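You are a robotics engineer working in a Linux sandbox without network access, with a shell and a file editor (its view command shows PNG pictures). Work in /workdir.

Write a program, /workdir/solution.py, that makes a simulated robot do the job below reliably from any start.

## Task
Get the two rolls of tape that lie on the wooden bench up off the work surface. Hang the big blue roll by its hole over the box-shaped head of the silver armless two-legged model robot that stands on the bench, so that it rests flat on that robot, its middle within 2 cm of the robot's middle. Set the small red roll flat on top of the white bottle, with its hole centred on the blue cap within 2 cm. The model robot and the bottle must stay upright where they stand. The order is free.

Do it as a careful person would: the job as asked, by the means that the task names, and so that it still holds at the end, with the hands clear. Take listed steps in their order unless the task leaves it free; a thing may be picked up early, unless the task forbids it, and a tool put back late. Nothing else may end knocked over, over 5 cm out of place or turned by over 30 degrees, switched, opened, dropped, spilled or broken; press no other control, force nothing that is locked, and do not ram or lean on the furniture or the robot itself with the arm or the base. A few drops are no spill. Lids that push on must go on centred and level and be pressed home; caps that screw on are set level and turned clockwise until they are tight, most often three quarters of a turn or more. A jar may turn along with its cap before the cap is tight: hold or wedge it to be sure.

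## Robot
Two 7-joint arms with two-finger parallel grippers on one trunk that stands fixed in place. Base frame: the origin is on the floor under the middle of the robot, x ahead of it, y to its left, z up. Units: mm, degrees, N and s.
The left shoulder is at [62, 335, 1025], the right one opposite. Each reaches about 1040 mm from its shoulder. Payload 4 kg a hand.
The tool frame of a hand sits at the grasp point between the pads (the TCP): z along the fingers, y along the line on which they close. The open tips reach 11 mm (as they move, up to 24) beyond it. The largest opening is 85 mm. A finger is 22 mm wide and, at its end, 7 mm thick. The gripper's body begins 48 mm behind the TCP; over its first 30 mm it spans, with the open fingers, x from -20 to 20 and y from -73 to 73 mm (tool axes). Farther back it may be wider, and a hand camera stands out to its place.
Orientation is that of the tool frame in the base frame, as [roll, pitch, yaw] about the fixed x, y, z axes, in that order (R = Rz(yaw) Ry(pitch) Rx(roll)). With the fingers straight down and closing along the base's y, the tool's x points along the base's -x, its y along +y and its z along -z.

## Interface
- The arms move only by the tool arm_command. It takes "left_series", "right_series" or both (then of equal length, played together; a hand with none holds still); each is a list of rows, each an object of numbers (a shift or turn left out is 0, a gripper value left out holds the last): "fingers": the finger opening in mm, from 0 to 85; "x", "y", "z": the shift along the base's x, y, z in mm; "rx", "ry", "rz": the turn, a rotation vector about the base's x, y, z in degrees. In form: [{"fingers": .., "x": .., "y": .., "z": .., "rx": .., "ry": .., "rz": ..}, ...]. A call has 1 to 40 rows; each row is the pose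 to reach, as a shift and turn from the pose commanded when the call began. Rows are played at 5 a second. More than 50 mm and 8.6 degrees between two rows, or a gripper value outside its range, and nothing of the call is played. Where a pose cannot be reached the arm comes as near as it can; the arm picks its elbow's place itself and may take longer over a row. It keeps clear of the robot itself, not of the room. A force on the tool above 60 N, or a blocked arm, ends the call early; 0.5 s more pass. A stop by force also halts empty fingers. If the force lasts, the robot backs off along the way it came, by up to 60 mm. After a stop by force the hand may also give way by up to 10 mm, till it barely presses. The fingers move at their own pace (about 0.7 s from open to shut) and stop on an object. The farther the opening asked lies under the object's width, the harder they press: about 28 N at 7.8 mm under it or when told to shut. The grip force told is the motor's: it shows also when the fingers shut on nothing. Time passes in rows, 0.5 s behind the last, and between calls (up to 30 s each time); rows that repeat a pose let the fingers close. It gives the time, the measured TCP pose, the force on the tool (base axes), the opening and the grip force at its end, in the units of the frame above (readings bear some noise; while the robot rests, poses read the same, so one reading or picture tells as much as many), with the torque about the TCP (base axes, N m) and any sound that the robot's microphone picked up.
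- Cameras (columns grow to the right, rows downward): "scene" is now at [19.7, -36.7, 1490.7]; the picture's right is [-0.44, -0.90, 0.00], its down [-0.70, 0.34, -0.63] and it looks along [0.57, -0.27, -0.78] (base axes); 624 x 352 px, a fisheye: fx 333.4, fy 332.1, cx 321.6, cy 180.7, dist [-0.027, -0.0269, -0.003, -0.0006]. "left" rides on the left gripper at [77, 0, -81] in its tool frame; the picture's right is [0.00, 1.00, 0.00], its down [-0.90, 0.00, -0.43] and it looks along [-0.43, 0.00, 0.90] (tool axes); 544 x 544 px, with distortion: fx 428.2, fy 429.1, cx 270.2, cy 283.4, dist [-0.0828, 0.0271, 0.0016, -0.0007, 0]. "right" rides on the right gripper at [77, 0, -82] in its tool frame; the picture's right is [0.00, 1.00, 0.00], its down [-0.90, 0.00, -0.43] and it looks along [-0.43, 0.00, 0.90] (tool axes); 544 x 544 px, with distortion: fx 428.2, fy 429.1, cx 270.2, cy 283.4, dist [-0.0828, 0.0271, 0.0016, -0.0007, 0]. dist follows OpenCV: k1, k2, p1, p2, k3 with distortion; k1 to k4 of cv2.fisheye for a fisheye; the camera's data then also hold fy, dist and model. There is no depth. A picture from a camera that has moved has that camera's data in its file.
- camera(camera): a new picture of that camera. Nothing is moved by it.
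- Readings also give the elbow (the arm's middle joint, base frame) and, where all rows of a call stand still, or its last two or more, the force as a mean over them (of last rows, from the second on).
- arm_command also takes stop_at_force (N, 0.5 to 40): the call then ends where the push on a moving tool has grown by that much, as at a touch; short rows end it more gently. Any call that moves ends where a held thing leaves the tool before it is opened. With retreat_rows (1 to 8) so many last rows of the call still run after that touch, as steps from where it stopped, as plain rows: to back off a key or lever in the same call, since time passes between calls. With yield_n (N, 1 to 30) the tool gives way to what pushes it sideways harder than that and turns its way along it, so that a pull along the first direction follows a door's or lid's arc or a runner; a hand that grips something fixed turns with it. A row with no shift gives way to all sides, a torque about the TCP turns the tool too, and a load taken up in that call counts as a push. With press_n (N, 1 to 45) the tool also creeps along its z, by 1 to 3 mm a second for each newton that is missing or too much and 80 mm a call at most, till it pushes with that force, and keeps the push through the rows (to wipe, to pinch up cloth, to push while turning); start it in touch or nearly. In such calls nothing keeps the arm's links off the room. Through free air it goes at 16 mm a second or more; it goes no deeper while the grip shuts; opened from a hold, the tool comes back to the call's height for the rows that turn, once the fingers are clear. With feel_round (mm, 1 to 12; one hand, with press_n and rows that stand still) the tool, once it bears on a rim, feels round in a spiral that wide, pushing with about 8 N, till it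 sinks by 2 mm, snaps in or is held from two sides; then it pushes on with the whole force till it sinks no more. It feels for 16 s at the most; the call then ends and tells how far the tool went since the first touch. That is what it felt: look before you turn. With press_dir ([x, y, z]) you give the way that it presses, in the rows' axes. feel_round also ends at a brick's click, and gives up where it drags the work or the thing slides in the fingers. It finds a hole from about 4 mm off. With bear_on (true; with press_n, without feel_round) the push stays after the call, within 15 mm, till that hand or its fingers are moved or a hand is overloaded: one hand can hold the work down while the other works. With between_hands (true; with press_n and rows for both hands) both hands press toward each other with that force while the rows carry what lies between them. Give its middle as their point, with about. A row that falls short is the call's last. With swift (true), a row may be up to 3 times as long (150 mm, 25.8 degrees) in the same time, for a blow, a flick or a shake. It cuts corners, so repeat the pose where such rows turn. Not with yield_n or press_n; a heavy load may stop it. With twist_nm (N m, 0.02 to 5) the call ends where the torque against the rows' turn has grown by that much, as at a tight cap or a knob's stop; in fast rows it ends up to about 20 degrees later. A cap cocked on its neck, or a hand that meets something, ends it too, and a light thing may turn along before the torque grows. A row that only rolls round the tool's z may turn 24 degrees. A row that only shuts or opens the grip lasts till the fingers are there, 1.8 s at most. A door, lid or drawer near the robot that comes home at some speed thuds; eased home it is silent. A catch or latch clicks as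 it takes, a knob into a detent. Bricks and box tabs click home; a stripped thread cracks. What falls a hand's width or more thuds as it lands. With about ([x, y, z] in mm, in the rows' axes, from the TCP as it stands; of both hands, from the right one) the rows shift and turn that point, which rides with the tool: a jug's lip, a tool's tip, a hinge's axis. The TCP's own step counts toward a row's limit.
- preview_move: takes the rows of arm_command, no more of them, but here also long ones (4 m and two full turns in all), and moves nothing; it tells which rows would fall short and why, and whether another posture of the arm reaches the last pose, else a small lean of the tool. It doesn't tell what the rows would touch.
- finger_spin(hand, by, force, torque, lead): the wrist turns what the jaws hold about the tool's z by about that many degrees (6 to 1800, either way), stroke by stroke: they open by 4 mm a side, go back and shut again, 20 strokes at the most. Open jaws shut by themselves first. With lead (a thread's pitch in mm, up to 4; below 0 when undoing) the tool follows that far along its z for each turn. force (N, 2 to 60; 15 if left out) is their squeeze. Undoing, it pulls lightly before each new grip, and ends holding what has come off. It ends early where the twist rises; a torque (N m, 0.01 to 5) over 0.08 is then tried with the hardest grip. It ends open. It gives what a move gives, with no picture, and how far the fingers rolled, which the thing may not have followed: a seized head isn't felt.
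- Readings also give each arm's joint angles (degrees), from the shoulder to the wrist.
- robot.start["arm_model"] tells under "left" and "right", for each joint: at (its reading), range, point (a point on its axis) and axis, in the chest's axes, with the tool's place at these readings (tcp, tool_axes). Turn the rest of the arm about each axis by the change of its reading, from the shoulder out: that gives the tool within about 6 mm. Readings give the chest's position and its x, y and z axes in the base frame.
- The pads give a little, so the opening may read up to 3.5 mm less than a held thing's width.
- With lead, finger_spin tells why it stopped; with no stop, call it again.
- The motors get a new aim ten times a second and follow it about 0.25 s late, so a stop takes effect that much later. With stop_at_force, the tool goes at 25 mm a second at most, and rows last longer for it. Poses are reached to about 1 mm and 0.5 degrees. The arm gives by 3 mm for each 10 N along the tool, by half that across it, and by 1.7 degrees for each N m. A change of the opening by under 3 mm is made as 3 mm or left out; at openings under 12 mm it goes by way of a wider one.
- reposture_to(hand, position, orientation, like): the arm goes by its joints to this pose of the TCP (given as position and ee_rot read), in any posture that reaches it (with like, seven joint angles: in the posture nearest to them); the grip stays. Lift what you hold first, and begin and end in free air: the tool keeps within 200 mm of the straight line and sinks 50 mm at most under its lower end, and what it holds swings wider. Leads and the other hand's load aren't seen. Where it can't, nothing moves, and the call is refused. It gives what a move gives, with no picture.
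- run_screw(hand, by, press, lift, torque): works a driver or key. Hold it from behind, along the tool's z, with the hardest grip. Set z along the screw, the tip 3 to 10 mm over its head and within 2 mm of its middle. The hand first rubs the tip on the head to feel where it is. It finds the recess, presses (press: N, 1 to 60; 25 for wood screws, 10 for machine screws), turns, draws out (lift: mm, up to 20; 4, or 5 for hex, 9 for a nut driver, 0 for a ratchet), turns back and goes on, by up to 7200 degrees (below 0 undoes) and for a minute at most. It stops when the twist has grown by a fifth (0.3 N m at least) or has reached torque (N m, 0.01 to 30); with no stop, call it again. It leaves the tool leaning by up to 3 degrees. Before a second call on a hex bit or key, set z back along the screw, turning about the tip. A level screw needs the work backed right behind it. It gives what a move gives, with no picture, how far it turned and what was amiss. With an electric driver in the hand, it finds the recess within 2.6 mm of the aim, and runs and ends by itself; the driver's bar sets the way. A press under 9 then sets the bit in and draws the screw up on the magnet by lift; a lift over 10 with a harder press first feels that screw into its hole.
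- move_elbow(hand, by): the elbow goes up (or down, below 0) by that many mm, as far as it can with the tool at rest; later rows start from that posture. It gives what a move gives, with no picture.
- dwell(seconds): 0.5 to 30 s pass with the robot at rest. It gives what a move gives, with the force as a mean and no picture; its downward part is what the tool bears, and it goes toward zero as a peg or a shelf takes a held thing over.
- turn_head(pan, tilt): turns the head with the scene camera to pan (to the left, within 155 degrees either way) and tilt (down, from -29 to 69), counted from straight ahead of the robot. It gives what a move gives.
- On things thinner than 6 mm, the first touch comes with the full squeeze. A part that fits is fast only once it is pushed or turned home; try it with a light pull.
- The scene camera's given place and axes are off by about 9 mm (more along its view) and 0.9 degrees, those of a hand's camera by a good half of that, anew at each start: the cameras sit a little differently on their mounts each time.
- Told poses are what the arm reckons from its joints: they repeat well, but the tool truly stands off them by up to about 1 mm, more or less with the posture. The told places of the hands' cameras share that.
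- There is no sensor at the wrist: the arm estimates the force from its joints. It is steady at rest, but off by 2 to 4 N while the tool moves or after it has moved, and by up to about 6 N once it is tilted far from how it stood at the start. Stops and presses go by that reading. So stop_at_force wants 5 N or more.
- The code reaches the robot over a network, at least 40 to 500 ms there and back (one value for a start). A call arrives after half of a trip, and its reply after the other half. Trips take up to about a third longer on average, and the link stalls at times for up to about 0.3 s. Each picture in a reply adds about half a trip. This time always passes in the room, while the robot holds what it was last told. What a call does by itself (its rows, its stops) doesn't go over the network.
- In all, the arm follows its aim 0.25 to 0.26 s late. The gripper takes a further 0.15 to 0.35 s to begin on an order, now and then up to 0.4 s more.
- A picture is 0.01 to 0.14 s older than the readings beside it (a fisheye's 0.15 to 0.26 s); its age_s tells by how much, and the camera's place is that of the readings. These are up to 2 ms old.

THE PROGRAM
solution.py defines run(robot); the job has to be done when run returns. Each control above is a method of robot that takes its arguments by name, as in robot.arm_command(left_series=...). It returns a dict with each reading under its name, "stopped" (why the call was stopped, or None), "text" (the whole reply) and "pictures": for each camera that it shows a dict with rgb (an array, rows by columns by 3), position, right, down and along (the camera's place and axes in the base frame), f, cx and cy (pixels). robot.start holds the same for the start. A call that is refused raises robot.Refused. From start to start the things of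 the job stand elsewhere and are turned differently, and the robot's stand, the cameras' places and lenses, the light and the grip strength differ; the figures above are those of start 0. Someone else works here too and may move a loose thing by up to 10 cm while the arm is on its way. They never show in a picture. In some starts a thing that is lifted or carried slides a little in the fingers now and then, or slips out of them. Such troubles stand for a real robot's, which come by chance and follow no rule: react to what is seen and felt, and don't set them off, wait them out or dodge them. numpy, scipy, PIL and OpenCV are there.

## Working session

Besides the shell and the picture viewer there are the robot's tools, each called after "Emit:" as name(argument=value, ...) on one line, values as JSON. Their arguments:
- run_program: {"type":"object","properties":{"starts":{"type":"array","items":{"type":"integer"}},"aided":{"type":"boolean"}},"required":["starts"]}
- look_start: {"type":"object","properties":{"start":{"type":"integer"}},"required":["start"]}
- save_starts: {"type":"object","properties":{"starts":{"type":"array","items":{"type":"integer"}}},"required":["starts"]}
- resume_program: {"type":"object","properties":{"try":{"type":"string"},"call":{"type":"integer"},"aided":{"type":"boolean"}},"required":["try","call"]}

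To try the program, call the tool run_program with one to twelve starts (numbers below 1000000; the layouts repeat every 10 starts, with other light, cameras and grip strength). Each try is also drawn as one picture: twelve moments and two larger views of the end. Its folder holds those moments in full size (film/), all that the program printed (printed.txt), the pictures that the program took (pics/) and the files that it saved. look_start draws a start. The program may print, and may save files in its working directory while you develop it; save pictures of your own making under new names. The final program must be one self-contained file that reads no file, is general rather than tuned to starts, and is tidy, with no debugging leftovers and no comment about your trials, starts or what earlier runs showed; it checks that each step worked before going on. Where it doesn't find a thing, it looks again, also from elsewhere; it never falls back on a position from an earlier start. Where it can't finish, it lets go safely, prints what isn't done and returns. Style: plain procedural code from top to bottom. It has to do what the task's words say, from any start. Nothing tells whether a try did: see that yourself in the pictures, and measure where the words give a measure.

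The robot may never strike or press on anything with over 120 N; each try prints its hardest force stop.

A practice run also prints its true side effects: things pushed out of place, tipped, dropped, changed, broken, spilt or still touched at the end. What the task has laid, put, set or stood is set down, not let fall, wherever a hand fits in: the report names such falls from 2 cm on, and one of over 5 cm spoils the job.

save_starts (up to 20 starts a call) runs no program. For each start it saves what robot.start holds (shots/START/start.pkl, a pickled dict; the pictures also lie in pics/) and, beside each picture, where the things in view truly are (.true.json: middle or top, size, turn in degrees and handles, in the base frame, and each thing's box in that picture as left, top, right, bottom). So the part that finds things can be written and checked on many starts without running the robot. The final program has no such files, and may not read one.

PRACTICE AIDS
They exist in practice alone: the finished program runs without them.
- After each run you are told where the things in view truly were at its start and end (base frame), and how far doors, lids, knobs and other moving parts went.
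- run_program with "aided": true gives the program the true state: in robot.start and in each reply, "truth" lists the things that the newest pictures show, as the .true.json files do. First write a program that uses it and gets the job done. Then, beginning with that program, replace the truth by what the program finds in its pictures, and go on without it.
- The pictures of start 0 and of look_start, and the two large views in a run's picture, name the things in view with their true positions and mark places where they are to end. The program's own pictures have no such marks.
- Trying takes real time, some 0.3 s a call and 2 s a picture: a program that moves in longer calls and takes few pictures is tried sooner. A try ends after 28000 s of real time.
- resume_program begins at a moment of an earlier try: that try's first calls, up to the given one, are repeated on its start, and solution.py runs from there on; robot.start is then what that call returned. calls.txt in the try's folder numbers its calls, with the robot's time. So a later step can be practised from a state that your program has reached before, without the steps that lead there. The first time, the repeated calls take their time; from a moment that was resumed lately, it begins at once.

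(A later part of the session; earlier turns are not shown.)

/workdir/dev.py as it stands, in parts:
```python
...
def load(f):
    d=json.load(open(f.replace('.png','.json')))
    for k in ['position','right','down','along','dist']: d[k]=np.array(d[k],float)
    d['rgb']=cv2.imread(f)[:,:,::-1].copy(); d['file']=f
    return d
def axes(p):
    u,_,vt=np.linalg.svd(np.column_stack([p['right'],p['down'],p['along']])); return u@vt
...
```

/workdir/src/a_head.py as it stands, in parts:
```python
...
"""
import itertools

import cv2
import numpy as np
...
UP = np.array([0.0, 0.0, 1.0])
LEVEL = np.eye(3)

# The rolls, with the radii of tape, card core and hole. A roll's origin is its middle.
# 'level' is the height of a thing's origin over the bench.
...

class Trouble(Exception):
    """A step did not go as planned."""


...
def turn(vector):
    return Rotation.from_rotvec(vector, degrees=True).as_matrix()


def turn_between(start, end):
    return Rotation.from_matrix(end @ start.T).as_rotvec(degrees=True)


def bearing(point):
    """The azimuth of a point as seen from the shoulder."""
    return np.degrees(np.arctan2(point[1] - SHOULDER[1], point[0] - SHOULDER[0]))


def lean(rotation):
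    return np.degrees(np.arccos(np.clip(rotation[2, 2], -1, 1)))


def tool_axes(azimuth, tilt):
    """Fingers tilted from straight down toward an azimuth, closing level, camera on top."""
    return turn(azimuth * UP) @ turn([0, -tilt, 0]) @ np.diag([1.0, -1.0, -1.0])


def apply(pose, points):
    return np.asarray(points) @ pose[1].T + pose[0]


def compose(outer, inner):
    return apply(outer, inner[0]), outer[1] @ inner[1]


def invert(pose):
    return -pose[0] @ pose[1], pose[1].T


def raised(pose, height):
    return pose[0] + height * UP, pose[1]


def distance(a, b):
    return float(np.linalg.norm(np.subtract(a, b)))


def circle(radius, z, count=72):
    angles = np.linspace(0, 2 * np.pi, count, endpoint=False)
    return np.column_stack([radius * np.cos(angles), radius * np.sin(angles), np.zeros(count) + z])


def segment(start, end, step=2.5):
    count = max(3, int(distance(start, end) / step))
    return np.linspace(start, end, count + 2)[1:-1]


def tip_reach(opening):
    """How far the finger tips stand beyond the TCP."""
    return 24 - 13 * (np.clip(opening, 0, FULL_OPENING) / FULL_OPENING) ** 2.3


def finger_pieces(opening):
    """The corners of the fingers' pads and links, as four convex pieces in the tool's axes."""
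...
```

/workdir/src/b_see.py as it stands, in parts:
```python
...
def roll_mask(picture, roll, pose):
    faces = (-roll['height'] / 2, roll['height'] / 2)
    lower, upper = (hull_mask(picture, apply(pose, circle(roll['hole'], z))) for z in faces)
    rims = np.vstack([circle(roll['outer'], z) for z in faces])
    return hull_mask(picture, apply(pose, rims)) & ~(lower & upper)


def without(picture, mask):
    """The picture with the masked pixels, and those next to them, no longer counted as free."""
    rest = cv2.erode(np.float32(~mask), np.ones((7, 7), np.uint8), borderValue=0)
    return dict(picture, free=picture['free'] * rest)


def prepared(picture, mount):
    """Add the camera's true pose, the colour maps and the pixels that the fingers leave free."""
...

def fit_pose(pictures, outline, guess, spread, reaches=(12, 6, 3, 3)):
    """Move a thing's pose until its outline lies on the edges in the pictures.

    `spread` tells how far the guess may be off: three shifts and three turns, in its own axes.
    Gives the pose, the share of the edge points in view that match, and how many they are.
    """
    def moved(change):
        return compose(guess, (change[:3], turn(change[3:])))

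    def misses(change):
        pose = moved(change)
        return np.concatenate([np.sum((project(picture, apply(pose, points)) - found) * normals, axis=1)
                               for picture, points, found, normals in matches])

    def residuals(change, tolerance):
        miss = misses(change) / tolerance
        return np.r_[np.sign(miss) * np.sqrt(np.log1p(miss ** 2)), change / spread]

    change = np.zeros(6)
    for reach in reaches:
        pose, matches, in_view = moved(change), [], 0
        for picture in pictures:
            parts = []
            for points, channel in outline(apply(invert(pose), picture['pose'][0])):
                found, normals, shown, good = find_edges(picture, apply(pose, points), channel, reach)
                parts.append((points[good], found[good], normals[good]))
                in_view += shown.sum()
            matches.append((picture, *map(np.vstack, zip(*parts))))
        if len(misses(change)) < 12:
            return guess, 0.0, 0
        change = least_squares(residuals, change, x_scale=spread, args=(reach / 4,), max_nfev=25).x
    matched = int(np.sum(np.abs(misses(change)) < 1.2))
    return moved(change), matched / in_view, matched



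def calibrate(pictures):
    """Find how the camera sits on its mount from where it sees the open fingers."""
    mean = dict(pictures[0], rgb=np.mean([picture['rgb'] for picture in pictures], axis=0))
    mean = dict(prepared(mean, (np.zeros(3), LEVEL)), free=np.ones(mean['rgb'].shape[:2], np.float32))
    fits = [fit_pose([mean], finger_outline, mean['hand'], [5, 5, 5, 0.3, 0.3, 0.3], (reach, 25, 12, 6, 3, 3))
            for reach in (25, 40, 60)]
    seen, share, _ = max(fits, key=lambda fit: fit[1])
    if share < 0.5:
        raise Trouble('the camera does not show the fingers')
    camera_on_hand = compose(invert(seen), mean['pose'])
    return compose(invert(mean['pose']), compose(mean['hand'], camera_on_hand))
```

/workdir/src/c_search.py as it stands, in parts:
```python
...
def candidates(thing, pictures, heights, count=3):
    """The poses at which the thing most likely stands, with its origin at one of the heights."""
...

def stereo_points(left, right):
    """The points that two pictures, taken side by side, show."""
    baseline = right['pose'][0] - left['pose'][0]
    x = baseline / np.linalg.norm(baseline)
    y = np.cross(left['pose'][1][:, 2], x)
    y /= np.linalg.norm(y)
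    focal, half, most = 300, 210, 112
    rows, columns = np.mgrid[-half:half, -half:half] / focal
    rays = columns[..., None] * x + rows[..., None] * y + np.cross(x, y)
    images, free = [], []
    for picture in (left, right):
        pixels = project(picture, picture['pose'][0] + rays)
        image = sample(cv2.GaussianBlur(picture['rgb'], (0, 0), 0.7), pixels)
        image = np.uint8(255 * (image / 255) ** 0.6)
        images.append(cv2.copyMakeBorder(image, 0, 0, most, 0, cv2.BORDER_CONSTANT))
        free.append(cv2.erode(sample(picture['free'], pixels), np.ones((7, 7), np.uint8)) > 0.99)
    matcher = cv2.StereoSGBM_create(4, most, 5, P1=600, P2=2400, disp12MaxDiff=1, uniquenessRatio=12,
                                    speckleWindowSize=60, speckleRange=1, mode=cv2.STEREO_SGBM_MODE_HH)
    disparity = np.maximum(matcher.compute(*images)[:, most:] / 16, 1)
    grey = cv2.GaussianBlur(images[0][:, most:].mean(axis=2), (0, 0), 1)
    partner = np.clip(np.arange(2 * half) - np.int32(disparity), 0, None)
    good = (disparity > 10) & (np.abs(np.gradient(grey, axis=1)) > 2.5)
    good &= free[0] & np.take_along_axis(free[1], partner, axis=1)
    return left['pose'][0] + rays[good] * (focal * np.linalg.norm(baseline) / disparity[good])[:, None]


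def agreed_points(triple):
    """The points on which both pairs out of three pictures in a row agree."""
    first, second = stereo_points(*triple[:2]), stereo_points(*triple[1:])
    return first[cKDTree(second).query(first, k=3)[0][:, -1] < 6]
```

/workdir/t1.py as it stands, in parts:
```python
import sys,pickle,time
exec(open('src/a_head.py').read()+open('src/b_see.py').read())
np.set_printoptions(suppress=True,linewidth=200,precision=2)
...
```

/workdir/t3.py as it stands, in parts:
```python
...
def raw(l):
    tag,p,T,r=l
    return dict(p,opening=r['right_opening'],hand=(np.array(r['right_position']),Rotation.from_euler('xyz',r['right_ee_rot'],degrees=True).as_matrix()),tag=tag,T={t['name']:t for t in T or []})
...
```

View /workdir/v/a.png

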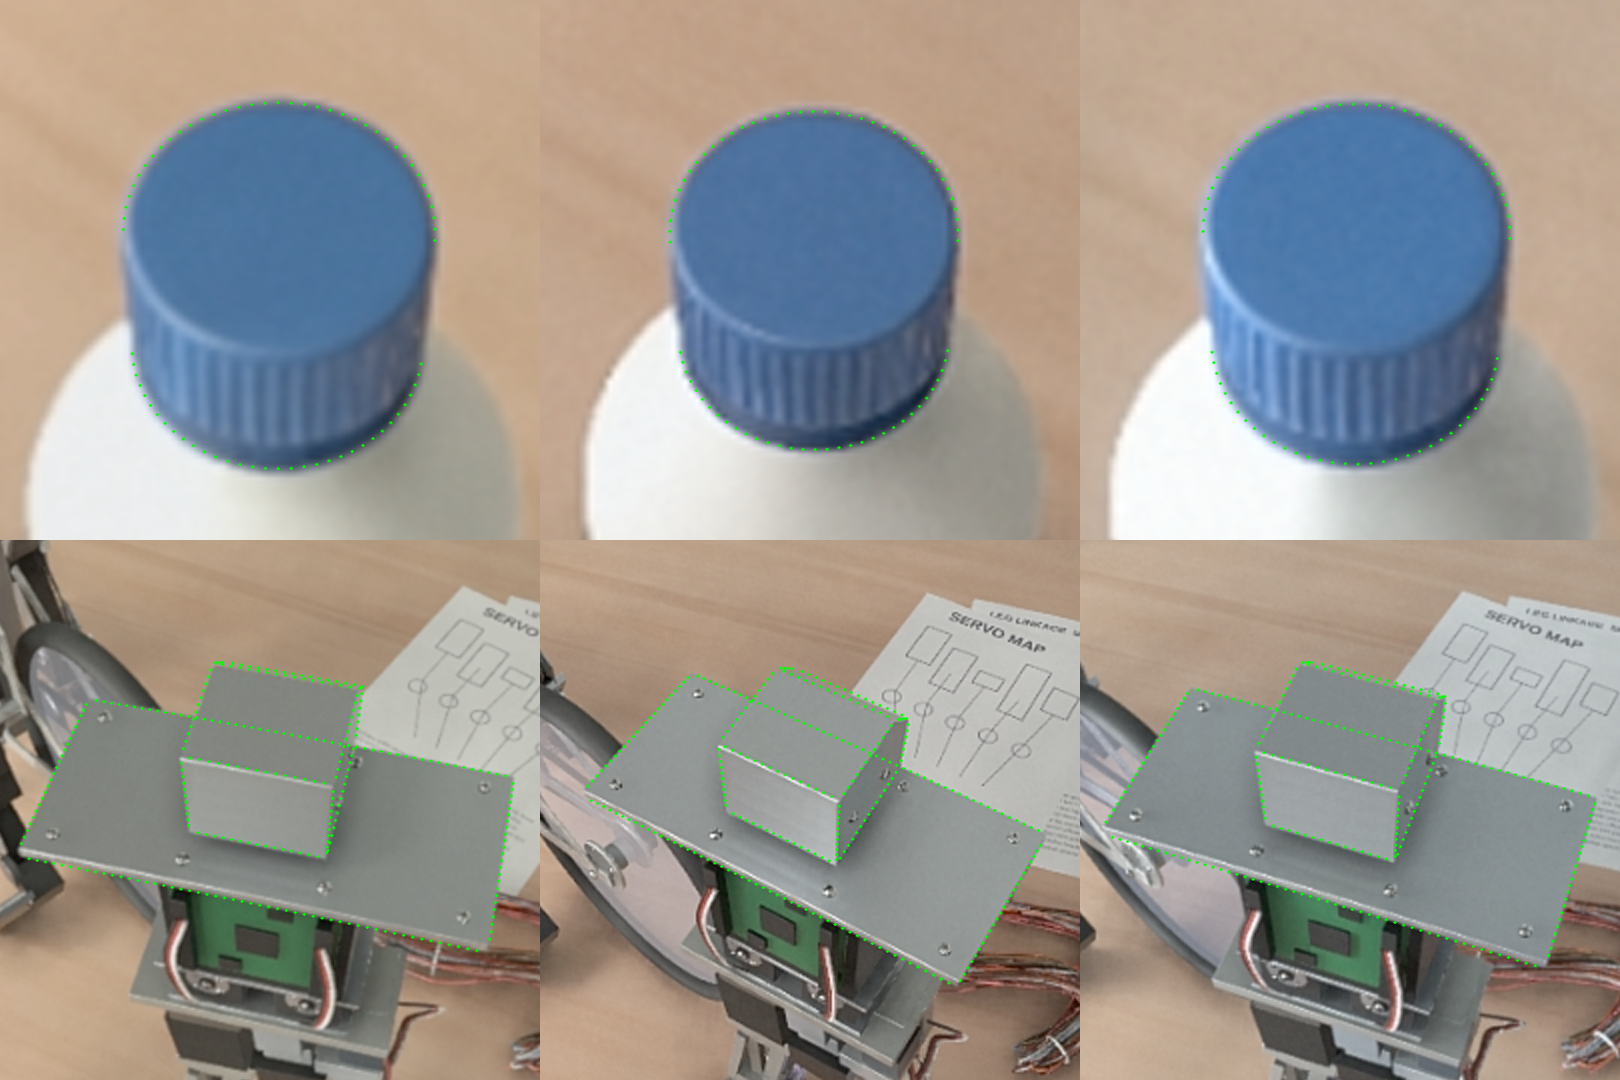

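```bash
cd /workdir && python - <<'EOF'
s=open('src/a_head.py').read()
a=s.index("# The rolls, with");b=s.index("class Trouble")
s=s[:a]+'''# For every thing, 'level' is the height of its origin over the bench, 'spread' is how far a guess
# of its pose may be off (shifts, turns) and 'least' is how many edge points make a sighting.
# A roll's origin is its middle; 'outer', 'core' and 'hole' are radii.
BLUE = {'name': 'blue roll', 'colour': 'blue', 'level': 12.5, 'spread': (6, 6, 6, 6, 6, 0.01), 'least': 50,
        'outer': 56.0, 'core': 41.0, 'hole': 38.0, 'height': 25.0}
RED = {'name': 'red roll', 'colour': 'red', 'level': 9.5, 'spread': (6, 6, 6, 6, 6, 0.01), 'least': 50,
       'outer': 31.0, 'core': 20.5, 'hole': 17.3, 'height': 19.0}

# The bottle's origin is the top of its cap, the model's is the top of its shoulder plate.
# A roll rests with its middle 'seat' over that origin, and is free of the stand 'rise' higher up.
BOTTLE = {'name': 'bottle', 'level': 151.0, 'spread': (6, 6, 0.01, 0.01, 0.01, 0.01), 'least': 25,
          'outer': 28.0, 'seat': -20.0, 'rise': 29.5}
MODEL = {'name': 'model robot', 'level': 350.0, 'spread': (6, 6, 3, 0.1, 0.1, 4), 'least': 60,
         'outer': 73.0, 'seat': 12.5, 'rise': 38.0}
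JOBS = ((BLUE, MODEL), (RED, BOTTLE))
THINGS = (BLUE, RED, BOTTLE, MODEL)

CAP_RADIUS = 15.0
CAP_HEIGHT = 19.5
PLATE = np.array([[30.2, -66], [30.2, 66], [-30.2, 66], [-30.2, -66]])
PLATE_THICKNESS = 3.0
HEAD_PROFILE = np.array([[-18, 7], [20, 12], [22, 30], [12.2, 37.7], [-18, 35]])
HEAD_HALF_WIDTH = 19.0

# The arm and the hand.
SHOULDER = np.array([62.0, -335.0, 1025.0])
UPPER_ARM, FOREARM, WRIST_TO_TCP = 421.0, 314.0, 310.0
CAMERA = np.array([77.0, 0.0, -82.0])
FULL_OPENING = 85.0
FINGER_HALF_WIDTH = 11.0


'''+s[b:]
s=s.replace("import itertools\n","import itertools\nfrom functools import partial\n")
open('src/a_head.py','w').write(s)

s=open('src/b_see.py').read()
s=s.replace('''def fit_pose(pictures, outline, guess, spread, reaches=(12, 6, 3, 3)):''','''def fit_pose(pictures, outline, guess, spread):''')
s=s.replace('''    change = np.zeros(6)
    for reach in reaches:
''','''    change = np.zeros(6)
    widest = max(spread[0] * pictures[0]['f'] / distance(pictures[0]['pose'][0], guess[0]), 6)
    for reach in [*np.round(np.geomspace(widest, 3, 4)), 3]:
''')
s=s.replace("np.abs(misses(change)) < 1.2","np.abs(misses(change)) < 1.4")
s=s.replace('''    fits = [fit_pose([mean], finger_outline, mean['hand'], [5, 5, 5, 0.3, 0.3, 0.3], (reach, 25, 12, 6, 3, 3))
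            for reach in (25, 40, 60)]
''','''    fits = [fit_pose([mean], finger_outline, mean['hand'], (off, off, off, 0.3, 0.3, 0.3))
            for off in (5, 8, 12, 16)]
''')
open('src/b_see.py','w').write(s)

s=open('src/c_search.py').read()
a=s.index("def stereo_points")
s=s[:a]+'''def best_fit(thing, pictures, guesses, spread=None):
    """The pose that fits best from any of the guesses, or None if the thing is not there."""
    fits = [fit_pose(pictures, partial(thing_outline, thing), guess, spread or thing['spread'])
            for guess in guesses]
    sightings = [(share * matched, pose) for pose, share, matched in fits
                 if share > 0.52 and matched >= thing['least']]
    return max(sightings, key=lambda sighting: sighting[0])[1] if sightings else None


def locate(world, thing, pictures):
    """Renew a thing's pose: try where it was last, then search. Tells whether it was seen."""
    heights, guesses = [world['bench'] + thing['level']], []
    last = world['poses'].get(thing['name'])
    if thing is BOTTLE or thing is MODEL:
        guesses = [raised(last, heights[0] - last[0][2])] if last else []
    else:
        stand = MODEL if thing is BLUE else BOTTLE
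        heights.append(world['bench'] + stand['level'] + stand['seat'] + stand['rise'] / 3)
        guesses = [last] if last else []
    pose = best_fit(thing, pictures, guesses) or best_fit(thing, pictures, candidates(thing, pictures, heights))
    if pose is None:
        return False
    world['poses'][thing['name']] = pose
    offsets = world['clutter'] - pose[0]
    own = (np.hypot(offsets[:, 0], offsets[:, 1]) < thing['outer'] + 14) & (offsets[:, 2] < 55)
    world['clutter'] = world['clutter'][~own]
    return True


# ---------------------------------------------------------------- depth

'''+s[a:]
s=s.replace('''    return first[cKDTree(second).query(first, k=3)[0][:, -1] < 6]
''','''    first = first[cKDTree(second).query(first, k=3)[0][:, -1] < 6]
    return first[cKDTree(first).query(first, k=8)[0][:, -1] < 8]
''')
open('src/c_search.py','w').write(s)
EOF
cat > src/d_plan.py <<'EOF'
# ---------------------------------------------------------------- planning
# Options are compared by cost: 0 is comfortable, and from 1 on something touches or is out of reach.

def tightness(gap, comfortable):
    return np.maximum(1 - gap / comfortable, 0) ** 2


def thing_points(thing):
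    """Points on a thing's surface, in its own axes."""
    if thing is MODEL:
        rim = np.vstack([segment(np.r_[PLATE[k - 1], 0], np.r_[PLATE[k], 0], 8) for k in range(4)])
        body = [rim - depth * UP for depth in np.arange(0, thing['level'], 15)]
        return np.vstack(body + [circle(radius, thing['rise'], 16) for radius in (10, 26)])
    if thing is BOTTLE:
        body = [circle(thing['outer'], -depth, 20) for depth in np.arange(40, thing['level'], 12)]
        return np.vstack(body + [circle(CAP_RADIUS, z, 12) for z in (0, -CAP_HEIGHT)])
    return np.vstack([circle(thing[radius], thing['height'] / 2, 48) for radius in ('outer', 'hole')])


def obstacles(world, but=None):
    known = [apply(world['poses'][thing['name']], thing_points(thing)) for thing in THINGS
             if thing['name'] in world['poses'] and thing is not but and thing is not world['held']]
    return cKDTree(np.vstack([world['clutter']] + known))


def hand_spheres(opening, roll=None, hold=None):
    """Spheres (x, y, z in the tool's axes, radius) that cover the hand and a roll in it."""
    half, tip = opening / 2, tip_reach(opening)
    side = np.array([(0, half + 5, tip - 10, 12), (0, half + 8, -8, 13), (0, half + 20, -30, 17),
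                     (0, 52, -62, 22), (0, 20, -65, 25), (60, 25, -150, 28)])
    middle = [(0, 0, -115, 42), (0, 0, -160, 48), (0, 0, -210, 48), (0, 0, -260, 48), (0, 0, -310, 55),
              (80, 0, -92, 24), (-47, 0, -98, 27)]
    spheres = [side, side * [1, -1, 1, 1], middle]
    if roll is not None:
        ring = apply(hold, circle((roll['outer'] + roll['hole']) / 2, 0, 16))
        spheres.append(np.column_stack([ring, np.full(len(ring), roll['height'] / 2)]))
    return np.vstack(spheres)


def spheres_now(world):
    return hand_spheres(world['reading']['right_opening'], world['held'], world['hold'])


def pose_costs(tree, spheres, poses):
    """The cost of each tool pose: near obstacles, at full stretch or with the upper arm upright."""
    centres = np.array([apply(pose, spheres[:, :3]) for pose in poses])
    gaps = (tree.query(centres, distance_upper_bound=100)[0] - spheres[:, 3]).min(axis=1)
    wrists = np.array([apply(pose, -WRIST_TO_TCP * UP) for pose in poses]) - SHOULDER
    slack = UPPER_ARM + FOREARM - 4 - np.linalg.norm(wrists, axis=1)
    forward = np.linalg.norm(wrists - UPPER_ARM * UP, axis=1) - FOREARM
    return tightness(gaps, 35) + tightness(slack, 20) + 0.3 * tightness(forward, 70)


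def cheapest(options):
    """The option, given as (cost, ...), with the lowest cost."""
    return min(options, key=lambda option: option[0])


def path(start, corners, goal, step):
    """Tool poses from start to goal by way of some corner points, with a soft start and stop."""
    points = np.array([start[0], *corners, goal[0]])
    covered = np.r_[0, np.cumsum(np.linalg.norm(np.diff(points, axis=0), axis=1) + 1e-6)]
    spin = turn_between(start[1], goal[1])
    count = int(np.clip(1.5 * max(covered[-1] / step, np.linalg.norm(spin) / 6) + 1, 2, 40))
    shares = np.arange(1, count + 1) / count
    shares = shares ** 2 * (3 - 2 * shares)
    positions = np.column_stack([np.interp(shares * covered[-1], covered, axis) for axis in points.T])
    return list(zip(positions, turn(shares[:, None] * spin) @ start[1]))


def plan_route(world, start, goal):
    """The corner points of the best way: straight, over the top, or up or down a free column."""
    low = min(start[0], goal[0], key=lambda point: point[2])
    top = max(start[0][2], goal[0][2])
    routes = [[]] + [[np.r_[end[0][:2], top + more] for end in (start, goal)] for more in (0, 50, 120, 250)]
    for column in np.vstack([low + circle(radius, 0, 8) for radius in (40, 90, 150)]):
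        routes.append([np.r_[column[:2], end[0][2]] for end in (start, goal)])
    tree, spheres, options = obstacles(world), spheres_now(world), []
    for corners in routes:
        poses = [start] + path(start, corners, goal, 20)
        costs = pose_costs(tree, spheres, poses)
        steps = np.linalg.norm(np.diff([pose[0] for pose in poses], axis=0), axis=1)
        if costs.max() <= max(1, costs[0], costs[-1]) and steps.sum() < 1250:
            options.append((steps @ (1 + 30 * costs[1:]), corners))
    if not options:
        raise Trouble('there is no free way')
    return cheapest(options)[1]


def plan_view_pose(world, point, reach, swing):
    """A tool pose from which the camera sees a point over the fingers, from about that azimuth."""
    if world['held'] is None:
        tilts, best_tilt = range(20, 61, 5), 40
    else:
        best_tilt = 180 - lean(world['hold'][1])
        tilts = best_tilt + np.arange(-10, 16, 5)
    tree, spheres, options = obstacles(world), spheres_now(world), []
    for offset, tilt in itertools.product(range(-30, 61, 10), tilts):
        rotation = tool_axes(bearing(point) + offset, tilt)
        pose = point - rotation @ (CAMERA + reach * turn([0, -10, 0]) @ UP), rotation
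        liking = abs(offset - swing) / 300 + abs(tilt - best_tilt) / 200
        options.append((pose_costs(tree, spheres, [pose])[0] + liking, pose))
    cost, pose = cheapest(options)
    return pose if cost < 1 else None


def grips(roll):
    """The ways to hold a roll: the small one across, the big one by its wall, left or right.

    Each is the tool's pose in the roll's axes, the width between the pads and the opening before.
    """
    ways = itertools.product((45, 50, 55), (-1, 1)) if roll is BLUE else itertools.product((45, 35, 25), (0,))
    for tilt, side in ways:
        sin, cos = np.sin(np.radians(tilt)), np.cos(np.radians(tilt))
        depth = roll['height'] - 4
        length = 2 * FINGER_HALF_WIDTH * cos + depth * sin / cos
        inside = np.sqrt(roll['hole'] ** 2 - length ** 2 / 4) if side else -roll['outer']
        width = roll['outer'] - inside
        tip = tip_reach(width)
        front = tip * sin + FINGER_HALF_WIDTH * cos
        drop = tip * cos + FINGER_HALF_WIDTH * sin - 1.2
        position = np.array([length / 2 - front, side * (roll['outer'] - width / 2),
                             roll['height'] / 2 - depth + drop])
        yield (position, tool_axes(0, tilt)), width, min(width + 22, FULL_OPENING)


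def room_round_head(roll, hold, width, yaws):
    """For each yaw of the roll on the model: the most room for hole and fingers, and the shift for it."""
    edges = [segment(a, b, 4) for piece in finger_pieces(width + 6) for a, b in itertools.combinations(piece, 2)]
    fingers = apply(invert(hold), np.vstack(edges))
    fingers = fingers[fingers[:, 2] + MODEL['seat'] < MODEL['rise'] + 2]
    low, high = HEAD_PROFILE[:, 0].min(), HEAD_PROFILE[:, 0].max() + 1
    centre, half = np.array([(low + high) / 2, 0]), np.array([(high - low) / 2, HEAD_HALF_WIDTH])
    shifts = np.vstack([circle(radius, 0, 24) for radius in range(1, 12, 2)])
    by_hole = roll['hole'] - np.linalg.norm(np.abs(shifts[:, :2] - centre) + half, axis=1)
    for yaw in yaws:
        points = (fingers @ turn(yaw * UP).T)[:, :2] + shifts[:, None, :2]
        by_fingers = (np.abs(points - centre) - half).max(axis=2).min(axis=1, initial=np.inf)
        room = np.minimum(by_hole, by_fingers)
        yield room.max(), shifts[np.argmax(room)]


def plan_seat(world, roll, stand, hold, width):
    """The cost of setting a roll, so held, on its stand, and the roll's best pose in the stand's axes."""
    pose = world['poses'][stand['name']]
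    offsets = np.arange(-45, 51, 5)
    yaws = bearing(pose[0]) + offsets - turn_between(LEVEL, pose[1])[2]
    rooms = room_round_head(roll, hold, width, yaws) if stand is MODEL else [(np.inf, 0)] * len(yaws)
    tree, spheres, options = obstacles(world, but=stand), hand_spheres(width + 16, roll, hold), []
    for offset, yaw, (room, shift) in zip(offsets, yaws, rooms):
        seat = shift + stand['seat'] * UP, turn(yaw * UP)
        tool = compose(compose(pose, seat), invert(hold))
        cost = pose_costs(tree, spheres, [tool, raised(tool, stand['rise'] + 10)]).max()
        options.append((cost + tightness(room, 6) + abs(offset) / 500, seat))
    return cheapest(options)


def plan_grip(world, roll, stand):
    """The best grip on a roll, turned to its best azimuth, with its width and opening."""
    position, rotation = world['poses'][roll['name']]
    tree, options = obstacles(world, but=roll), []
    for rank, (grip, width, opening) in enumerate(grips(roll)):
        seat_cost = plan_seat(world, roll, stand, invert(grip), width)[0]
        for offset in range(-40, 76, 5):
            azimuth = bearing(position) + offset
            tool = compose((position, rotation @ turn(azimuth * UP)), grip)
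            cost = pose_costs(tree, hand_spheres(opening), [raised(tool, z) for z in (0, 20, 40)]).max()
            if cost < 1 and seat_cost < 1:
                options.append((cost + seat_cost + abs(offset) / 500 + rank / 50, azimuth, grip, width, opening))
    if not options:
        raise Trouble('there is no room or reach for the hand')
    return cheapest(options)[1:]


EOF
cat > src/e_act.py <<'EOF'
# ---------------------------------------------------------------- moving and looking

READY = np.array([590.0, -130.0, 1220.0]), tool_axes(20, 38)
READY_JOINTS = [21.0, 10.0, 0.0, 78.0, 0.0, 54.0, 0.0]


def hand_pose(world, hand='right'):
    reading = world['reading']
    rotation = Rotation.from_euler('xyz', reading[hand + '_ee_rot'], degrees=True).as_matrix()
    return np.array(reading[hand + '_position']), rotation


def check_grip(world):
    """Notice when the roll is no longer between the fingers."""
    roll, reading = world['held'], world['reading']
    gone = 'left the tool' in (reading['stopped'] or '')
    if roll is not None and (gone or reading['right_opening'] < world['width'] - 7):
        position = apply(hand_pose(world), world['hold'][0])
        world['poses'][roll['name']] = np.r_[position[:2], world['bench'] + roll['level']], LEVEL
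        world['held'] = None
        raise Trouble('it slipped out of the fingers')


def move(robot, world, goal, corners=(), step=30, hand='right', **options):
    """Move the tool to a pose. Gives how far from it the tool has ended."""
    start = hand_pose(world, hand)
    rows = [np.r_[position - start[0], turn_between(start[1], rotation)].tolist()
            for position, rotation in path(start, corners, goal, step)]
    series = [dict(zip(('x', 'y', 'z', 'rx', 'ry', 'rz'), row)) for row in rows]
    world['reading'] = robot.arm_command(**{hand + '_series': series}, **options)
    check_grip(world)
    position, rotation = hand_pose(world, hand)
    return max(distance(position, goal[0]), np.linalg.norm(turn_between(rotation, goal[1])))


def feel_down(robot, world, goal):
    """Move slowly and stop at a touch. Gives how far from the goal the tool has ended."""
    return move(robot, world, goal, step=4, stop_at_force=6)


def travel(robot, world, goal):
    for _ in range(2):
        if move(robot, world, goal, plan_route(world, hand_pose(world), goal)) < 3:
            return
        if world['reading']['stopped']:
            raise Trouble('the arm was stopped: ' + world['reading']['stopped'])
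    raise Trouble('the arm fell short')


def reposture(robot, world, goal, joints):
    """Go to a pose in free air by the joints, into the posture nearest to the given one."""
    orientation = Rotation.from_matrix(goal[1]).as_euler('xyz', degrees=True)
    world['reading'] = robot.reposture_to(hand='right', position=goal[0].tolist(),
                                          orientation=orientation.tolist(), like=joints)
    check_grip(world)


def set_fingers(robot, world, opening):
    world['reading'] = robot.arm_command(right_series=[{'fingers': float(min(opening, FULL_OPENING))}] * 2)
    return world['reading']['right_opening']


def snapshot(robot, world):
    picture = robot.camera(camera='right')['pictures']['right']
    return dict(picture, hand=hand_pose(world), opening=world['reading']['right_opening'])


def look(robot, world):
    """Take a picture. A held roll is measured in it, since it may have slid, and is then masked."""
    picture, roll = prepared(snapshot(robot, world), world['mount']), world['held']
    if roll is None:
        return picture
    for slides in ((0,), (-20, -10, 10, 20)):
        guesses = [compose(picture['hand'], compose((np.zeros(3), turn([0, slide, 0])), world['hold']))
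                   for slide in slides]
        pose = best_fit(roll, [picture], guesses)
        if pose is not None:
            world['hold'] = compose(invert(picture['hand']), pose)
            return without(picture, roll_mask(picture, roll, pose))
    raise Trouble('it does not show between the fingers')


def find(robot, world, thing):
    """Look for a thing where it was last, then from other sides, then all over the bench."""
    views = []
    if thing['name'] in world['poses']:
        last = world['poses'][thing['name']][0]
        views = [(last, 270, 0), (last, 380, 40), (last, 380, -25)]
    for x, y in itertools.product((640, 820), (-80, 140, -300)):
        views.append((np.array([x, y, world['bench'] + thing['level']]), 420 - thing['level'] / 3, 0))
    for point, reach, swing in views:
        pose = plan_view_pose(world, point, reach, swing)
        if pose is not None:
            travel(robot, world, pose)
            if locate(world, thing, [look(robot, world)]):
                return
    world['poses'].pop(thing['name'], None)
    raise Trouble(f'the {thing["name"]} is not to be found')


def survey(robot, world):
    """Take rows of three pictures from in front of the bench, and learn the scene from them."""
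    parked = np.array([200.0, 300.0, 1250.0]), hand_pose(world, 'left')[1]
    move(robot, world, parked, hand='left')
    set_fingers(robot, world, FULL_OPENING)
    move(robot, world, (np.array([400.0, -150.0, 1220.0]), tool_axes(80, 10)))
    shots = []
    for middle, azimuth, tilt in (((440, -110, 1220), 55, 72), ((450, -130, 1220), 18, 62), ((460, -150, 1220), -12, 62)):
        rotation = tool_axes(azimuth, tilt)
        for aside in (-50, 0, 60):
            move(robot, world, (middle + aside * rotation[:, 1], rotation))
            shots.append(snapshot(robot, world))
    reposture(robot, world, READY, READY_JOINTS)
    world['mount'] = calibrate(shots)
    triples = [[prepared(shot, world['mount']) for shot in shots[k:k + 3][::-1]] for k in (3, 0, 6)]
    for roll, triple in itertools.product((BLUE, RED), triples):
        guesses = candidates(roll, triple, np.arange(560, 920, 25))
        pose = best_fit(roll, triple, guesses, (15, 15, 15, 1, 1, 0.01))
        if pose is not None:
            world['bench'] = pose[0][2] - roll['level']
            break
    else:
        raise Trouble('no roll is in sight')
    points = np.vstack([agreed_points(triple) for triple in triples])
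    world['clutter'] = points[points[:, 2] > world['bench'] + 15]
    for thing in THINGS:
        any(locate(world, thing, triple) for triple in triples)


# ---------------------------------------------------------------- the job

def has_stayed(world, thing, picture, within):
    """Whether the picture shows the thing within that distance of where it was thought to be."""
    before = world['poses'][thing['name']][0]
    return locate(world, thing, [picture]) and distance(before, world['poses'][thing['name']][0]) < within


def pick_up(robot, world, roll, stand):
    azimuth, grip, width, opening = plan_grip(world, roll, stand)

    def grip_pose():
        position, rotation = world['poses'][roll['name']]
        rotation = rotation if lean(rotation) > 4 else LEVEL
        return compose((position, rotation @ turn(azimuth * UP)), grip)

    set_fingers(robot, world, opening)
    travel(robot, world, raised(grip_pose(), 38))
    if not has_stayed(world, roll, look(robot, world), 10):
        raise Trouble('it is not where it was')
    lying = world['poses'][roll['name']]
    if lean(lying[1]) < 4 and abs(lying[0][2] - roll['level'] - world['bench']) < 10:
        world['bench'] = lying[0][2] - roll['level']
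    goal = grip_pose()
    move(robot, world, raised(goal, 32))
    try:
        if feel_down(robot, world, goal) > 4:
            raise Trouble('the fingers met something on the way down')
        if not has_stayed(world, roll, look(robot, world), 4):
            raise Trouble('it is not between the fingers')
        if abs(set_fingers(robot, world, width - 10) - width + 1) > 5:
            set_fingers(robot, world, opening)
            raise Trouble('the fingers did not close on it')
        world.update(held=roll, hold=invert(grip), width=width,
                     origin=(lying[0], turn(azimuth * UP)))
    finally:
        move(robot, world, raised(hand_pose(world), 38), step=10)
    look(robot, world)


def let_go(robot, world, pose):
    """Open the fingers just enough to free the roll, which is left at that pose."""
    roll, world['held'] = world['held'], None
    world['poses'][roll['name']] = pose
    set_fingers(robot, world, world['width'] + (7 if roll is BLUE else 16))


def put_back(robot, world):
    """Lay the held roll down where it was taken from."""
    goal = compose(world['origin'], invert(world['hold']))
    travel(robot, world, raised(goal, 35))
    feel_down(robot, world, goal)
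    let_go(robot, world, world['origin'])
    move(robot, world, raised(hand_pose(world), 38), step=10)


def set_on(robot, world, roll, stand):
    find(robot, world, stand)
    cost, seat = plan_seat(world, roll, stand, world['hold'], world['width'])
    if cost >= 1:
        put_back(robot, world)
        raise Trouble('it needs another grip')

    def seat_pose():
        return compose(world['poses'][stand['name']], seat)

    def tool_pose(height):
        return raised(compose(seat_pose(), invert(world['hold'])), height)

    above = stand['rise'] + 12
    travel(robot, world, tool_pose(above))
    try:
        for height, within in ((stand['rise'] + 4, 10), (stand['rise'] - 10, 3), (8, None), (0.5, None)):
            picture = look(robot, world)
            if within and not has_stayed(world, stand, picture, within):
                raise Trouble(f'the {stand["name"]} is not where it was')
            if feel_down(robot, world, tool_pose(height)) > 3.5:
                raise Trouble(f'it caught on the {stand["name"]}')
        let_go(robot, world, seat_pose())
    finally:
        now = hand_pose(world)
        move(robot, world, raised(now, tool_pose(above)[0][2] - now[0][2]), step=8)


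def is_seated(world, roll, stand):
    """Whether the roll, as last seen, lies flat and centred on its stand."""
    if stand['name'] not in world['poses']:
        return False
    position, rotation = world['poses'][roll['name']]
    offset = position - world['poses'][stand['name']][0]
    return np.hypot(*offset[:2]) < 17 and abs(offset[2] - stand['seat']) < 8 and lean(rotation) < 7


def do_job(robot, world, roll, stand):
    """Bring a roll onto its stand, starting over after each trouble. Tells whether it is there."""
    for attempt in range(8):
        try:
            if world['held'] is None:
                find(robot, world, roll)
                if is_seated(world, roll, stand):
                    return True
                if stand['name'] not in world['poses']:
                    find(robot, world, stand)
                pick_up(robot, world, roll, stand)
            set_on(robot, world, roll, stand)
        except (Trouble, robot.Refused) as trouble:
            print(f'{roll["name"]}: {trouble}')
    if world['held'] is not None:
        put_back(robot, world)
    return False


def run(robot):
    world = {'reading': robot.start, 'poses': {}, 'held': None, 'hold': None}
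    done = {}
    try:
        survey(robot, world)
        for roll, stand in JOBS + JOBS:
            done[roll['name']] = do_job(robot, world, roll, stand)
        travel(robot, world, READY)
    except (Trouble, robot.Refused) as trouble:
        print(f'Stopped: {trouble}')
    for roll, stand in JOBS:
        state = 'Done: the {} is' if done.get(roll['name']) else 'Not done: the {} is not'
        print(state.format(roll['name']), 'on the', stand['name'])
EOF
cat > src/z_dev.py <<'EOF'


# ======== dev harness
import pickle, sys, traceback
np.set_printoptions(suppress=True, linewidth=200, precision=1)
TN={'blue roll':'masking tape','red roll':'insulating tape','bottle':'alcohol bottle','model robot':'linkage robot'}
LOG=[]; TRUTH={}; NOTES=open('notes.txt','w'); J=[]
def note(*a): print(*a, file=NOTES); NOTES.flush()
def snapshot(robot, world):
    r = robot.camera(camera='right')
    tag = '/'.join([f.name for f in traceback.extract_stack()[:-1] if f.name in ('survey','find','pick_up','set_on','put_back')])
    TRUTH.clear(); TRUTH.update({t['name']: t for t in r.get('truth') or []})
    LOG.append((tag, r['pictures']['right'], r.get('truth'), {k: v for k, v in world['reading'].items() if k.startswith('right')}))
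    note('pic', len(LOG)-1, tag)
    return dict(r['pictures']['right'], hand=hand_pose(world), opening=world['reading']['right_opening'])
_fit=fit_pose; FITS=[]
def fit_pose(*a):
    f=_fit(*a); FITS.append((round(float(f[1]),2), f[2])); return f
_best=best_fit
def best_fit(thing, pictures, guesses, spread=None):
    FITS.clear(); pose=_best(thing, pictures, guesses, spread)
    t=TRUTH.get(TN[thing['name']])
    if guesses: note('    fit', thing['name'], FITS, *(() if pose is None else (pose[0], turn_between(LEVEL, pose[1]))), *(('err', pose[0]-t['centre']) if t and pose is not None else ()))
    return pose
_look=look
def look(robot, world):
    p=_look(robot, world)
    if world['held'] is not None: note('    hold', world['hold'][0], 'tilt %.1f'%(180-lean(world['hold'][1])))
    return p
_move=move
def move(robot, world, goal, corners=(), step=30, hand='right', **o):
    try: return _move(robot, world, goal, corners, step, hand, **o)
    finally:
        r=world['reading']; J.append(r['right_joint angles'])
        note('move t=%.0f'%r['time'], goal[0], 'via', [c.round().tolist() for c in corners], 'miss', hand_pose(world,hand)[0]-goal[0], 'j', np.int32(r['right_joint angles']), 'F', r['right_ft_force'], 'o', r['right_opening'], (r['stopped'] or '')[:40])
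_pg=plan_grip
def plan_grip(*a):
    r=_pg(*a); note('  grip az %.0f'%r[0], r[1][0], 'tilt %.0f'%(180-lean(r[1][1])), r[2], r[3]); return r
_ps=plan_seat
def plan_seat(*a):
    r=_ps(*a); note('  seat cost %.2f'%r[0], r[1][0], turn_between(LEVEL, r[1][1])); return r
_print=print
def print(*a, **k):
    _print(*a, **k)
    if 'file' not in k: _print('>>>', *a, file=NOTES)
_run=run
def run(robot):
    try: _run(robot)
    finally:
        pickle.dump(LOG, open('log.pkl','wb')); _print('pics', len(LOG), 'jmax', np.int32(np.abs(J).max(0)) if J else None); NOTES.flush()
EOF
cat > build.sh <<'EOF'
#!/bin/bash
cd /workdir; cat src/a_head.py src/b_see.py src/c_search.py src/d_plan.py src/e_act.py > solution.py
[ "$1" = dev ] && cat src/z_dev.py >> solution.py
python -m py_compile solution.py && wc -l solution.py
EOF
chmod +x build.sh && ./build.sh dev
cat > t5.py <<'EOF'
exec(open('t3.py').read().split("if __name__")[0]);exec(open('src/d_plan.py').read()+open('src/e_act.py').read())
for run_ in ['runs/008_start1','runs/008_start2']:
    L=[raw(l) for l in pickle.load(open(f'{run_}/log.pkl','rb'))]
    it=iter(L);move=lambda *a,**k:0;set_fingers=move;reposture=move;snapshot=lambda r,w:next(it);hp=hand_pose;hand_pose=lambda *a:READY
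    world={'reading':{'right_opening':85},'poses':{},'held':None,'hold':None}
    t=time.time();survey(None,world);print(time.time()-t,world['bench'],{k:v[0] for k,v in world['poses'].items()},len(world['clutter']))
    for roll,stand in JOBS:
        t=time.time()
        for g,w,o in grips(roll):
            c,seat=plan_seat(world,roll,stand,invert(g),w);print('  ',g[0],round(w,1),round(c,2),seat[0],turn_between(LEVEL,seat[1]))
        print(time.time()-t);t=time.time();r=plan_grip(world,roll,stand);print(r[0],r[1][0],time.time()-t)
        t=time.time();v=plan_view_pose(world,world['poses'][roll['name']][0],270,0);print(v[0],plan_route(world,READY,v),time.time()-t)
EOF
python t5.py
```

```text
924 solution.py
17.430228233337402 722.5213550206387 {'blue roll': array([644.3, -79.8, 734.9]), 'red roll': array([600.9,  63.1, 730.4]), 'model robot': array([ 780.8,    5.3, 1072.3])} 17331
   [ -6.  -44.7  14.6] 22.7 0.4 [-1.8 -6.8 12.5] [0.  0.  8.7]
   [-6.  44.7 14.6] 22.7 0.52 [-1.8  6.8 12.5] [ 0.   0.  -6.3]
   [ -5.4 -44.3  13.7] 23.4 0.5 [-0.  -9.  12.5] [ 0.   0.  13.7]
   [-5.4 44.3 13.7] 23.4 0.53 [ 0.   9.  12.5] [ 0.   0.  -1.3]
   [ -4.1 -43.7  12.6] 24.5 0.85 [-2.3 -8.7 12.5] [ 0.   0.  13.7]
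   [-4.1 43.7 12.6] 24.5 0.87 [-2.3  8.7 12.5] [0.  0.  3.7]
1.492917537689209
-16.332509236379 [ -6.  -44.7  14.6] 1.338590383529663
[ 514.9 -136.5  856.4] [array([ 604.9, -136.5, 1220. ]), array([ 604.9, -136.5,  856.4])] 0.07601141929626465Traceback (most recent call last):
  File "/workdir/t5.py", line 10, in <module>
    c,seat=plan_seat(world,roll,stand,invert(g),w);print('  ',g[0],round(w,1),round(c,2),seat[0],turn_between(LEVEL,seat[1]))
           ~~~~~~~~~^^^^^^^^^^^^^^^^^^^^^^^^^^^^^^
  File "<string>", line 145, in plan_seat
KeyError: 'bottle'
```

```bash
cd /workdir && python - <<'EOF'
s=open('src/c_search.py').read()
s=s.replace('''def best_fit(thing, pictures, guesses, spread=None):''','''def best_fit(thing, pictures, guesses):''')
s=s.replace('''    fits = [fit_pose(pictures, partial(thing_outline, thing), guess, spread or thing['spread'])
            for guess in guesses]
''','''    spread = np.array(thing['spread'])
    if len(pictures) > 1:
        spread[:3] = 12
    fits = [fit_pose(pictures, partial(thing_outline, thing), guess, spread) for guess in guesses]
''')
open('src/c_search.py','w').write(s)
s=open('src/e_act.py').read()
s=s.replace('''        guesses = candidates(roll, triple, np.arange(560, 920, 25))
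        pose = best_fit(roll, triple, guesses, (15, 15, 15, 1, 1, 0.01))
''','''        pose = best_fit(roll, triple, candidates(roll, triple, np.arange(560, 920, 25)))
''')
open('src/e_act.py','w').write(s)
s=open('src/z_dev.py').read()
s=s.replace("guesses, spread=None):","guesses):").replace("guesses, spread)","guesses)")
open('src/z_dev.py','w').write(s)
s=open('src/d_plan.py').read()
s=s.replace("depth = roll['height'] - 4","depth = 0.76 * roll['height']").replace("itertools.product((45, 50, 55), (-1, 1))","itertools.product((40, 45, 50, 55), (-1, 1))").replace("rank / 50","rank / 100")
open('src/d_plan.py','w').write(s)
EOF
./build.sh dev; python t5.py
```

```text
925 solution.py
14.985098600387573 722.6153390467013 {'blue roll': array([644.4, -79.8, 734.6]), 'red roll': array([601.3,  63.5, 729.2]), 'bottle': array([682.6, 178.9, 860.5]), 'model robot': array([ 780.9,    5.3, 1072.2])} 16020
   [ -7.1 -45.1  17.3] 21.7 0.21 [-0.  -7.  12.5] [0.  0.  8.7]
   [-7.1 45.1 17.3] 21.7 0.21 [ 2.3  8.7 12.5] [0.  0.  3.7]
   [ -7.1 -44.9  16.6] 22.2 0.23 [-0.  -7.  12.5] [0.  0.  3.7]
   [-7.1 44.9 16.6] 22.2 0.24 [ 0.   7.  12.5] [ 0.   0.  -1.3]
   [ -6.6 -44.6  15.8] 22.7 0.34 [-0.  -7.  12.5] [0.  0.  8.7]
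   [-6.6 44.6 15.8] 22.7 0.4 [ 0.   7.  12.5] [ 0.   0.  -6.3]
   [ -5.5 -44.2  14.7] 23.6 0.5 [-0.  -9.  12.5] [ 0.   0.  13.7]
   [-5.5 44.2 14.7] 23.6 0.53 [ 0.   9.  12.5] [ 0.   0.  -1.3]
1.8262085914611816
23.663096803387056 [-7.1 45.1 17.3] 1.4452943801879883
[ 515.  -136.5  856.2] [array([ 605. , -136.5, 1220. ]), array([ 605. , -136.5,  856.2])] 0.10307765007019043
   [-5.3  0.  14.2] 62.0 0.0 [  0.   0. -20.] [ 0.   0.  39.6]
   [-5.1  0.  14.7] 62.0 0.0 [  0.   0. -20.] [ 0.   0.  39.6]
   [-4.1  0.  14.6] 62.0 0.0 [  0.   0. -20.] [ 0.   0.  39.6]
0.03581714630126953
1.45867166805062 [-5.3  0.  14.2] 0.0637657642364502
[487.7 -20.5 850.7] [] 0.09587764739990234
12.454193830490112 720.2823332903134 {'blue roll': array([ 703.7, -169.5,  732.7]), 'red roll': array([718.1,  -0.2, 729.5]), 'bottle': array([729.6, 126.3, 861.5]), 'model robot': array([ 865.8,  -48.3, 1070.8])} 15624
   [ -7.1 -45.1  17.3] 21.7 1.56 [ 2.3 -8.7 12.5] [ 0.  0. 16.]
   [-7.1 45.1 17.3] 21.7 2.2 [-9.   0.  12.5] [ 0.  0. 56.]
   [ -7.1 -44.9  16.6] 22.2 0.29 [ 2.3 -8.7 12.5] [ 0.  0. 16.]
   [-7.1 44.9 16.6] 22.2 0.9 [-9.   0.  12.5] [ 0.  0. 56.]
   [ -6.6 -44.6  15.8] 22.7 0.39 [ 2.3 -8.7 12.5] [ 0.  0. 16.]
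   [-6.6 44.6 15.8] 22.7 0.77 [-7.   0.  12.5] [ 0.  0. 71.]
   [ -5.5 -44.2  14.7] 23.6 0.53 [-0.  -9.  12.5] [ 0.  0. 16.]
   [-5.5 44.2 14.7] 23.6 0.69 [-7.   0.  12.5] [ 0.  0. 76.]
1.4383306503295898
49.459115683958046 [ -7.1 -44.9  16.6] 1.750363826751709
[ 566.9 -204.8  854.2] [] 0.11671590805053711
   [-5.3  0.  14.2] 62.0 0.0 [  0.   0. -20.] [ 0.   0.  34.6]
   [-5.1  0.  14.7] 62.0 0.0 [  0.   0. -20.] [ 0.   0.  34.6]
   [-4.1  0.  14.6] 62.0 0.0 [  0.   0. -20.] [ 0.   0.  34.6]
0.03972434997558594
27.035090785069702 [-5.3  0.  14.2] 0.10327839851379395
[592.3 -64.4 851. ] [] 0.14389729499816895
```

```bash
cd /workdir && python - <<'EOF'
s=open('src/c_search.py').read()
s=s.replace('''    world['poses'][thing['name']] = pose
    offsets''','''    if thing is BOTTLE:
        # The small cap tells its direction well but not its distance, so its height settles that.
        eye = pictures[0]['pose'][0]
        pose = eye + (pose[0] - eye) * (heights[0] - eye[2]) / (pose[0][2] - eye[2]), LEVEL
    world['poses'][thing['name']] = pose
    offsets''')
open('src/c_search.py','w').write(s)
s=open('src/a_head.py').read()
s=s.replace("(6, 6, 0.01, 0.01, 0.01, 0.01)","(6, 6, 2, 0.01, 0.01, 0.01)")
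open('src/a_head.py','w').write(s)
EOF
./build.sh dev
```

```text
929 solution.py
```

Emit:
run_program(starts=[1], aided=true)

```text
start 1: the program ran to its end; ended at 214 s after 113 calls; force stops 0; side effects: none; picture: runs/009_start1/film.png
truly, at the start (base frame, mm): masking tape middle [638.0, -80.0, 732.0], turned 167.0 degrees; linkage robot middle [777.0, 3.0, 897.0], turned 175.0 degrees; insulating tape middle [594.0, 62.0, 729.0], turned 38.0 degrees; alcohol bottle middle [670.0, 170.0, 794.0], turned -90.0 degrees; stilt robot head middle [426.0, 344.0, 1104.0], turned to -0.0 degrees (shut -60.0, open 60.0); stilt robot left arm middle [324.0, 368.0, 1051.0], turned to -0.0 degrees (shut 0.0, open 100.0); stilt robot middle [426.0, 340.0, 934.0], turned -90.0 degrees; black robot left arm middle [691.0, -333.0, 1095.0], turned to -0.0 degrees (shut 0.0, open 100.0)
truly, at the end (base frame, mm): masking tape middle [782.0, -5.0, 1082.0], turned 159.0 degrees; linkage robot middle [777.0, 3.0, 897.0], turned 175.0 degrees; insulating tape middle [670.0, 170.0, 851.0], turned 46.0 degrees; alcohol bottle middle [670.0, 170.0, 794.0], turned -90.0 degrees; stilt robot left arm middle [324.0, 368.0, 1051.0], turned to -0.0 degrees (shut 0.0, open 100.0); black robot left arm middle [691.0, -333.0, 1095.0], turned to -0.0 degrees (shut 0.0, open 100.0); linkage robot head middle [778.0, 6.0, 1091.0], turned to -0.0 degrees (shut -60.0, open 60.0); stilt robot head middle [426.0, 344.0, 1104.0], turned to -0.0 degrees (shut -60.0, open 60.0); black robot head middle [795.0, -317.0, 1147.0], turned to -0.0 degrees (shut -60.0, open 60.0); stilt robot middle [426.0, 340.0, 934.0], turned -90.0 degrees; black robot right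 arm middle [898.0, -296.0, 1095.0], turned to -0.0 degrees (shut 0.0, open 100.0); black robot middle [777.0, -319.0, 930.0], turned -90.0 degrees
truly, parts that move: stilt robot head turns from -60 (shut) to 60 (open) degrees: -0 at the start, -0 to -0 on the way, -0 at the end; stilt robot left arm turns from 0 (shut) to 100 (open) degrees: -0 at the start, -0 to -0 on the way, -0 at the end; black robot left arm turns from 0 (shut) to 100 (open) degrees: -0 at the start, -0 to -0 on the way, -0 at the end; linkage robot head turns from -60 (shut) to 60 (open) degrees: 0 at the start, 0 to 0 on the way, -0 at the end; stilt robot right arm turns from 0 (shut) to 100 (open) degrees: -0 at the start, -0 to -0 on the way, -0 at the end; black robot head turns from -60 (shut) to 60 (open) degrees: -0 at the start, -0 to -0 on the way, -0 at the end; black robot right arm turns from 0 (shut) to 100 (open) degrees: -0 at the start, -0 to -0 on the way, -0 at the end; d string tuning peg turns from -180 (shut) to 180 (open) degrees: -0 at the start, -0 to -0 on the way, -0 at the end
blue roll: it slipped out of the fingers
blue roll: the model robot is not where it was
blue roll: it needs another grip
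Done: the blue roll is on the model robot
Done: the red roll is on the bottle
pics 42 jmax [ 53  55  70 135  79 101 146]
```

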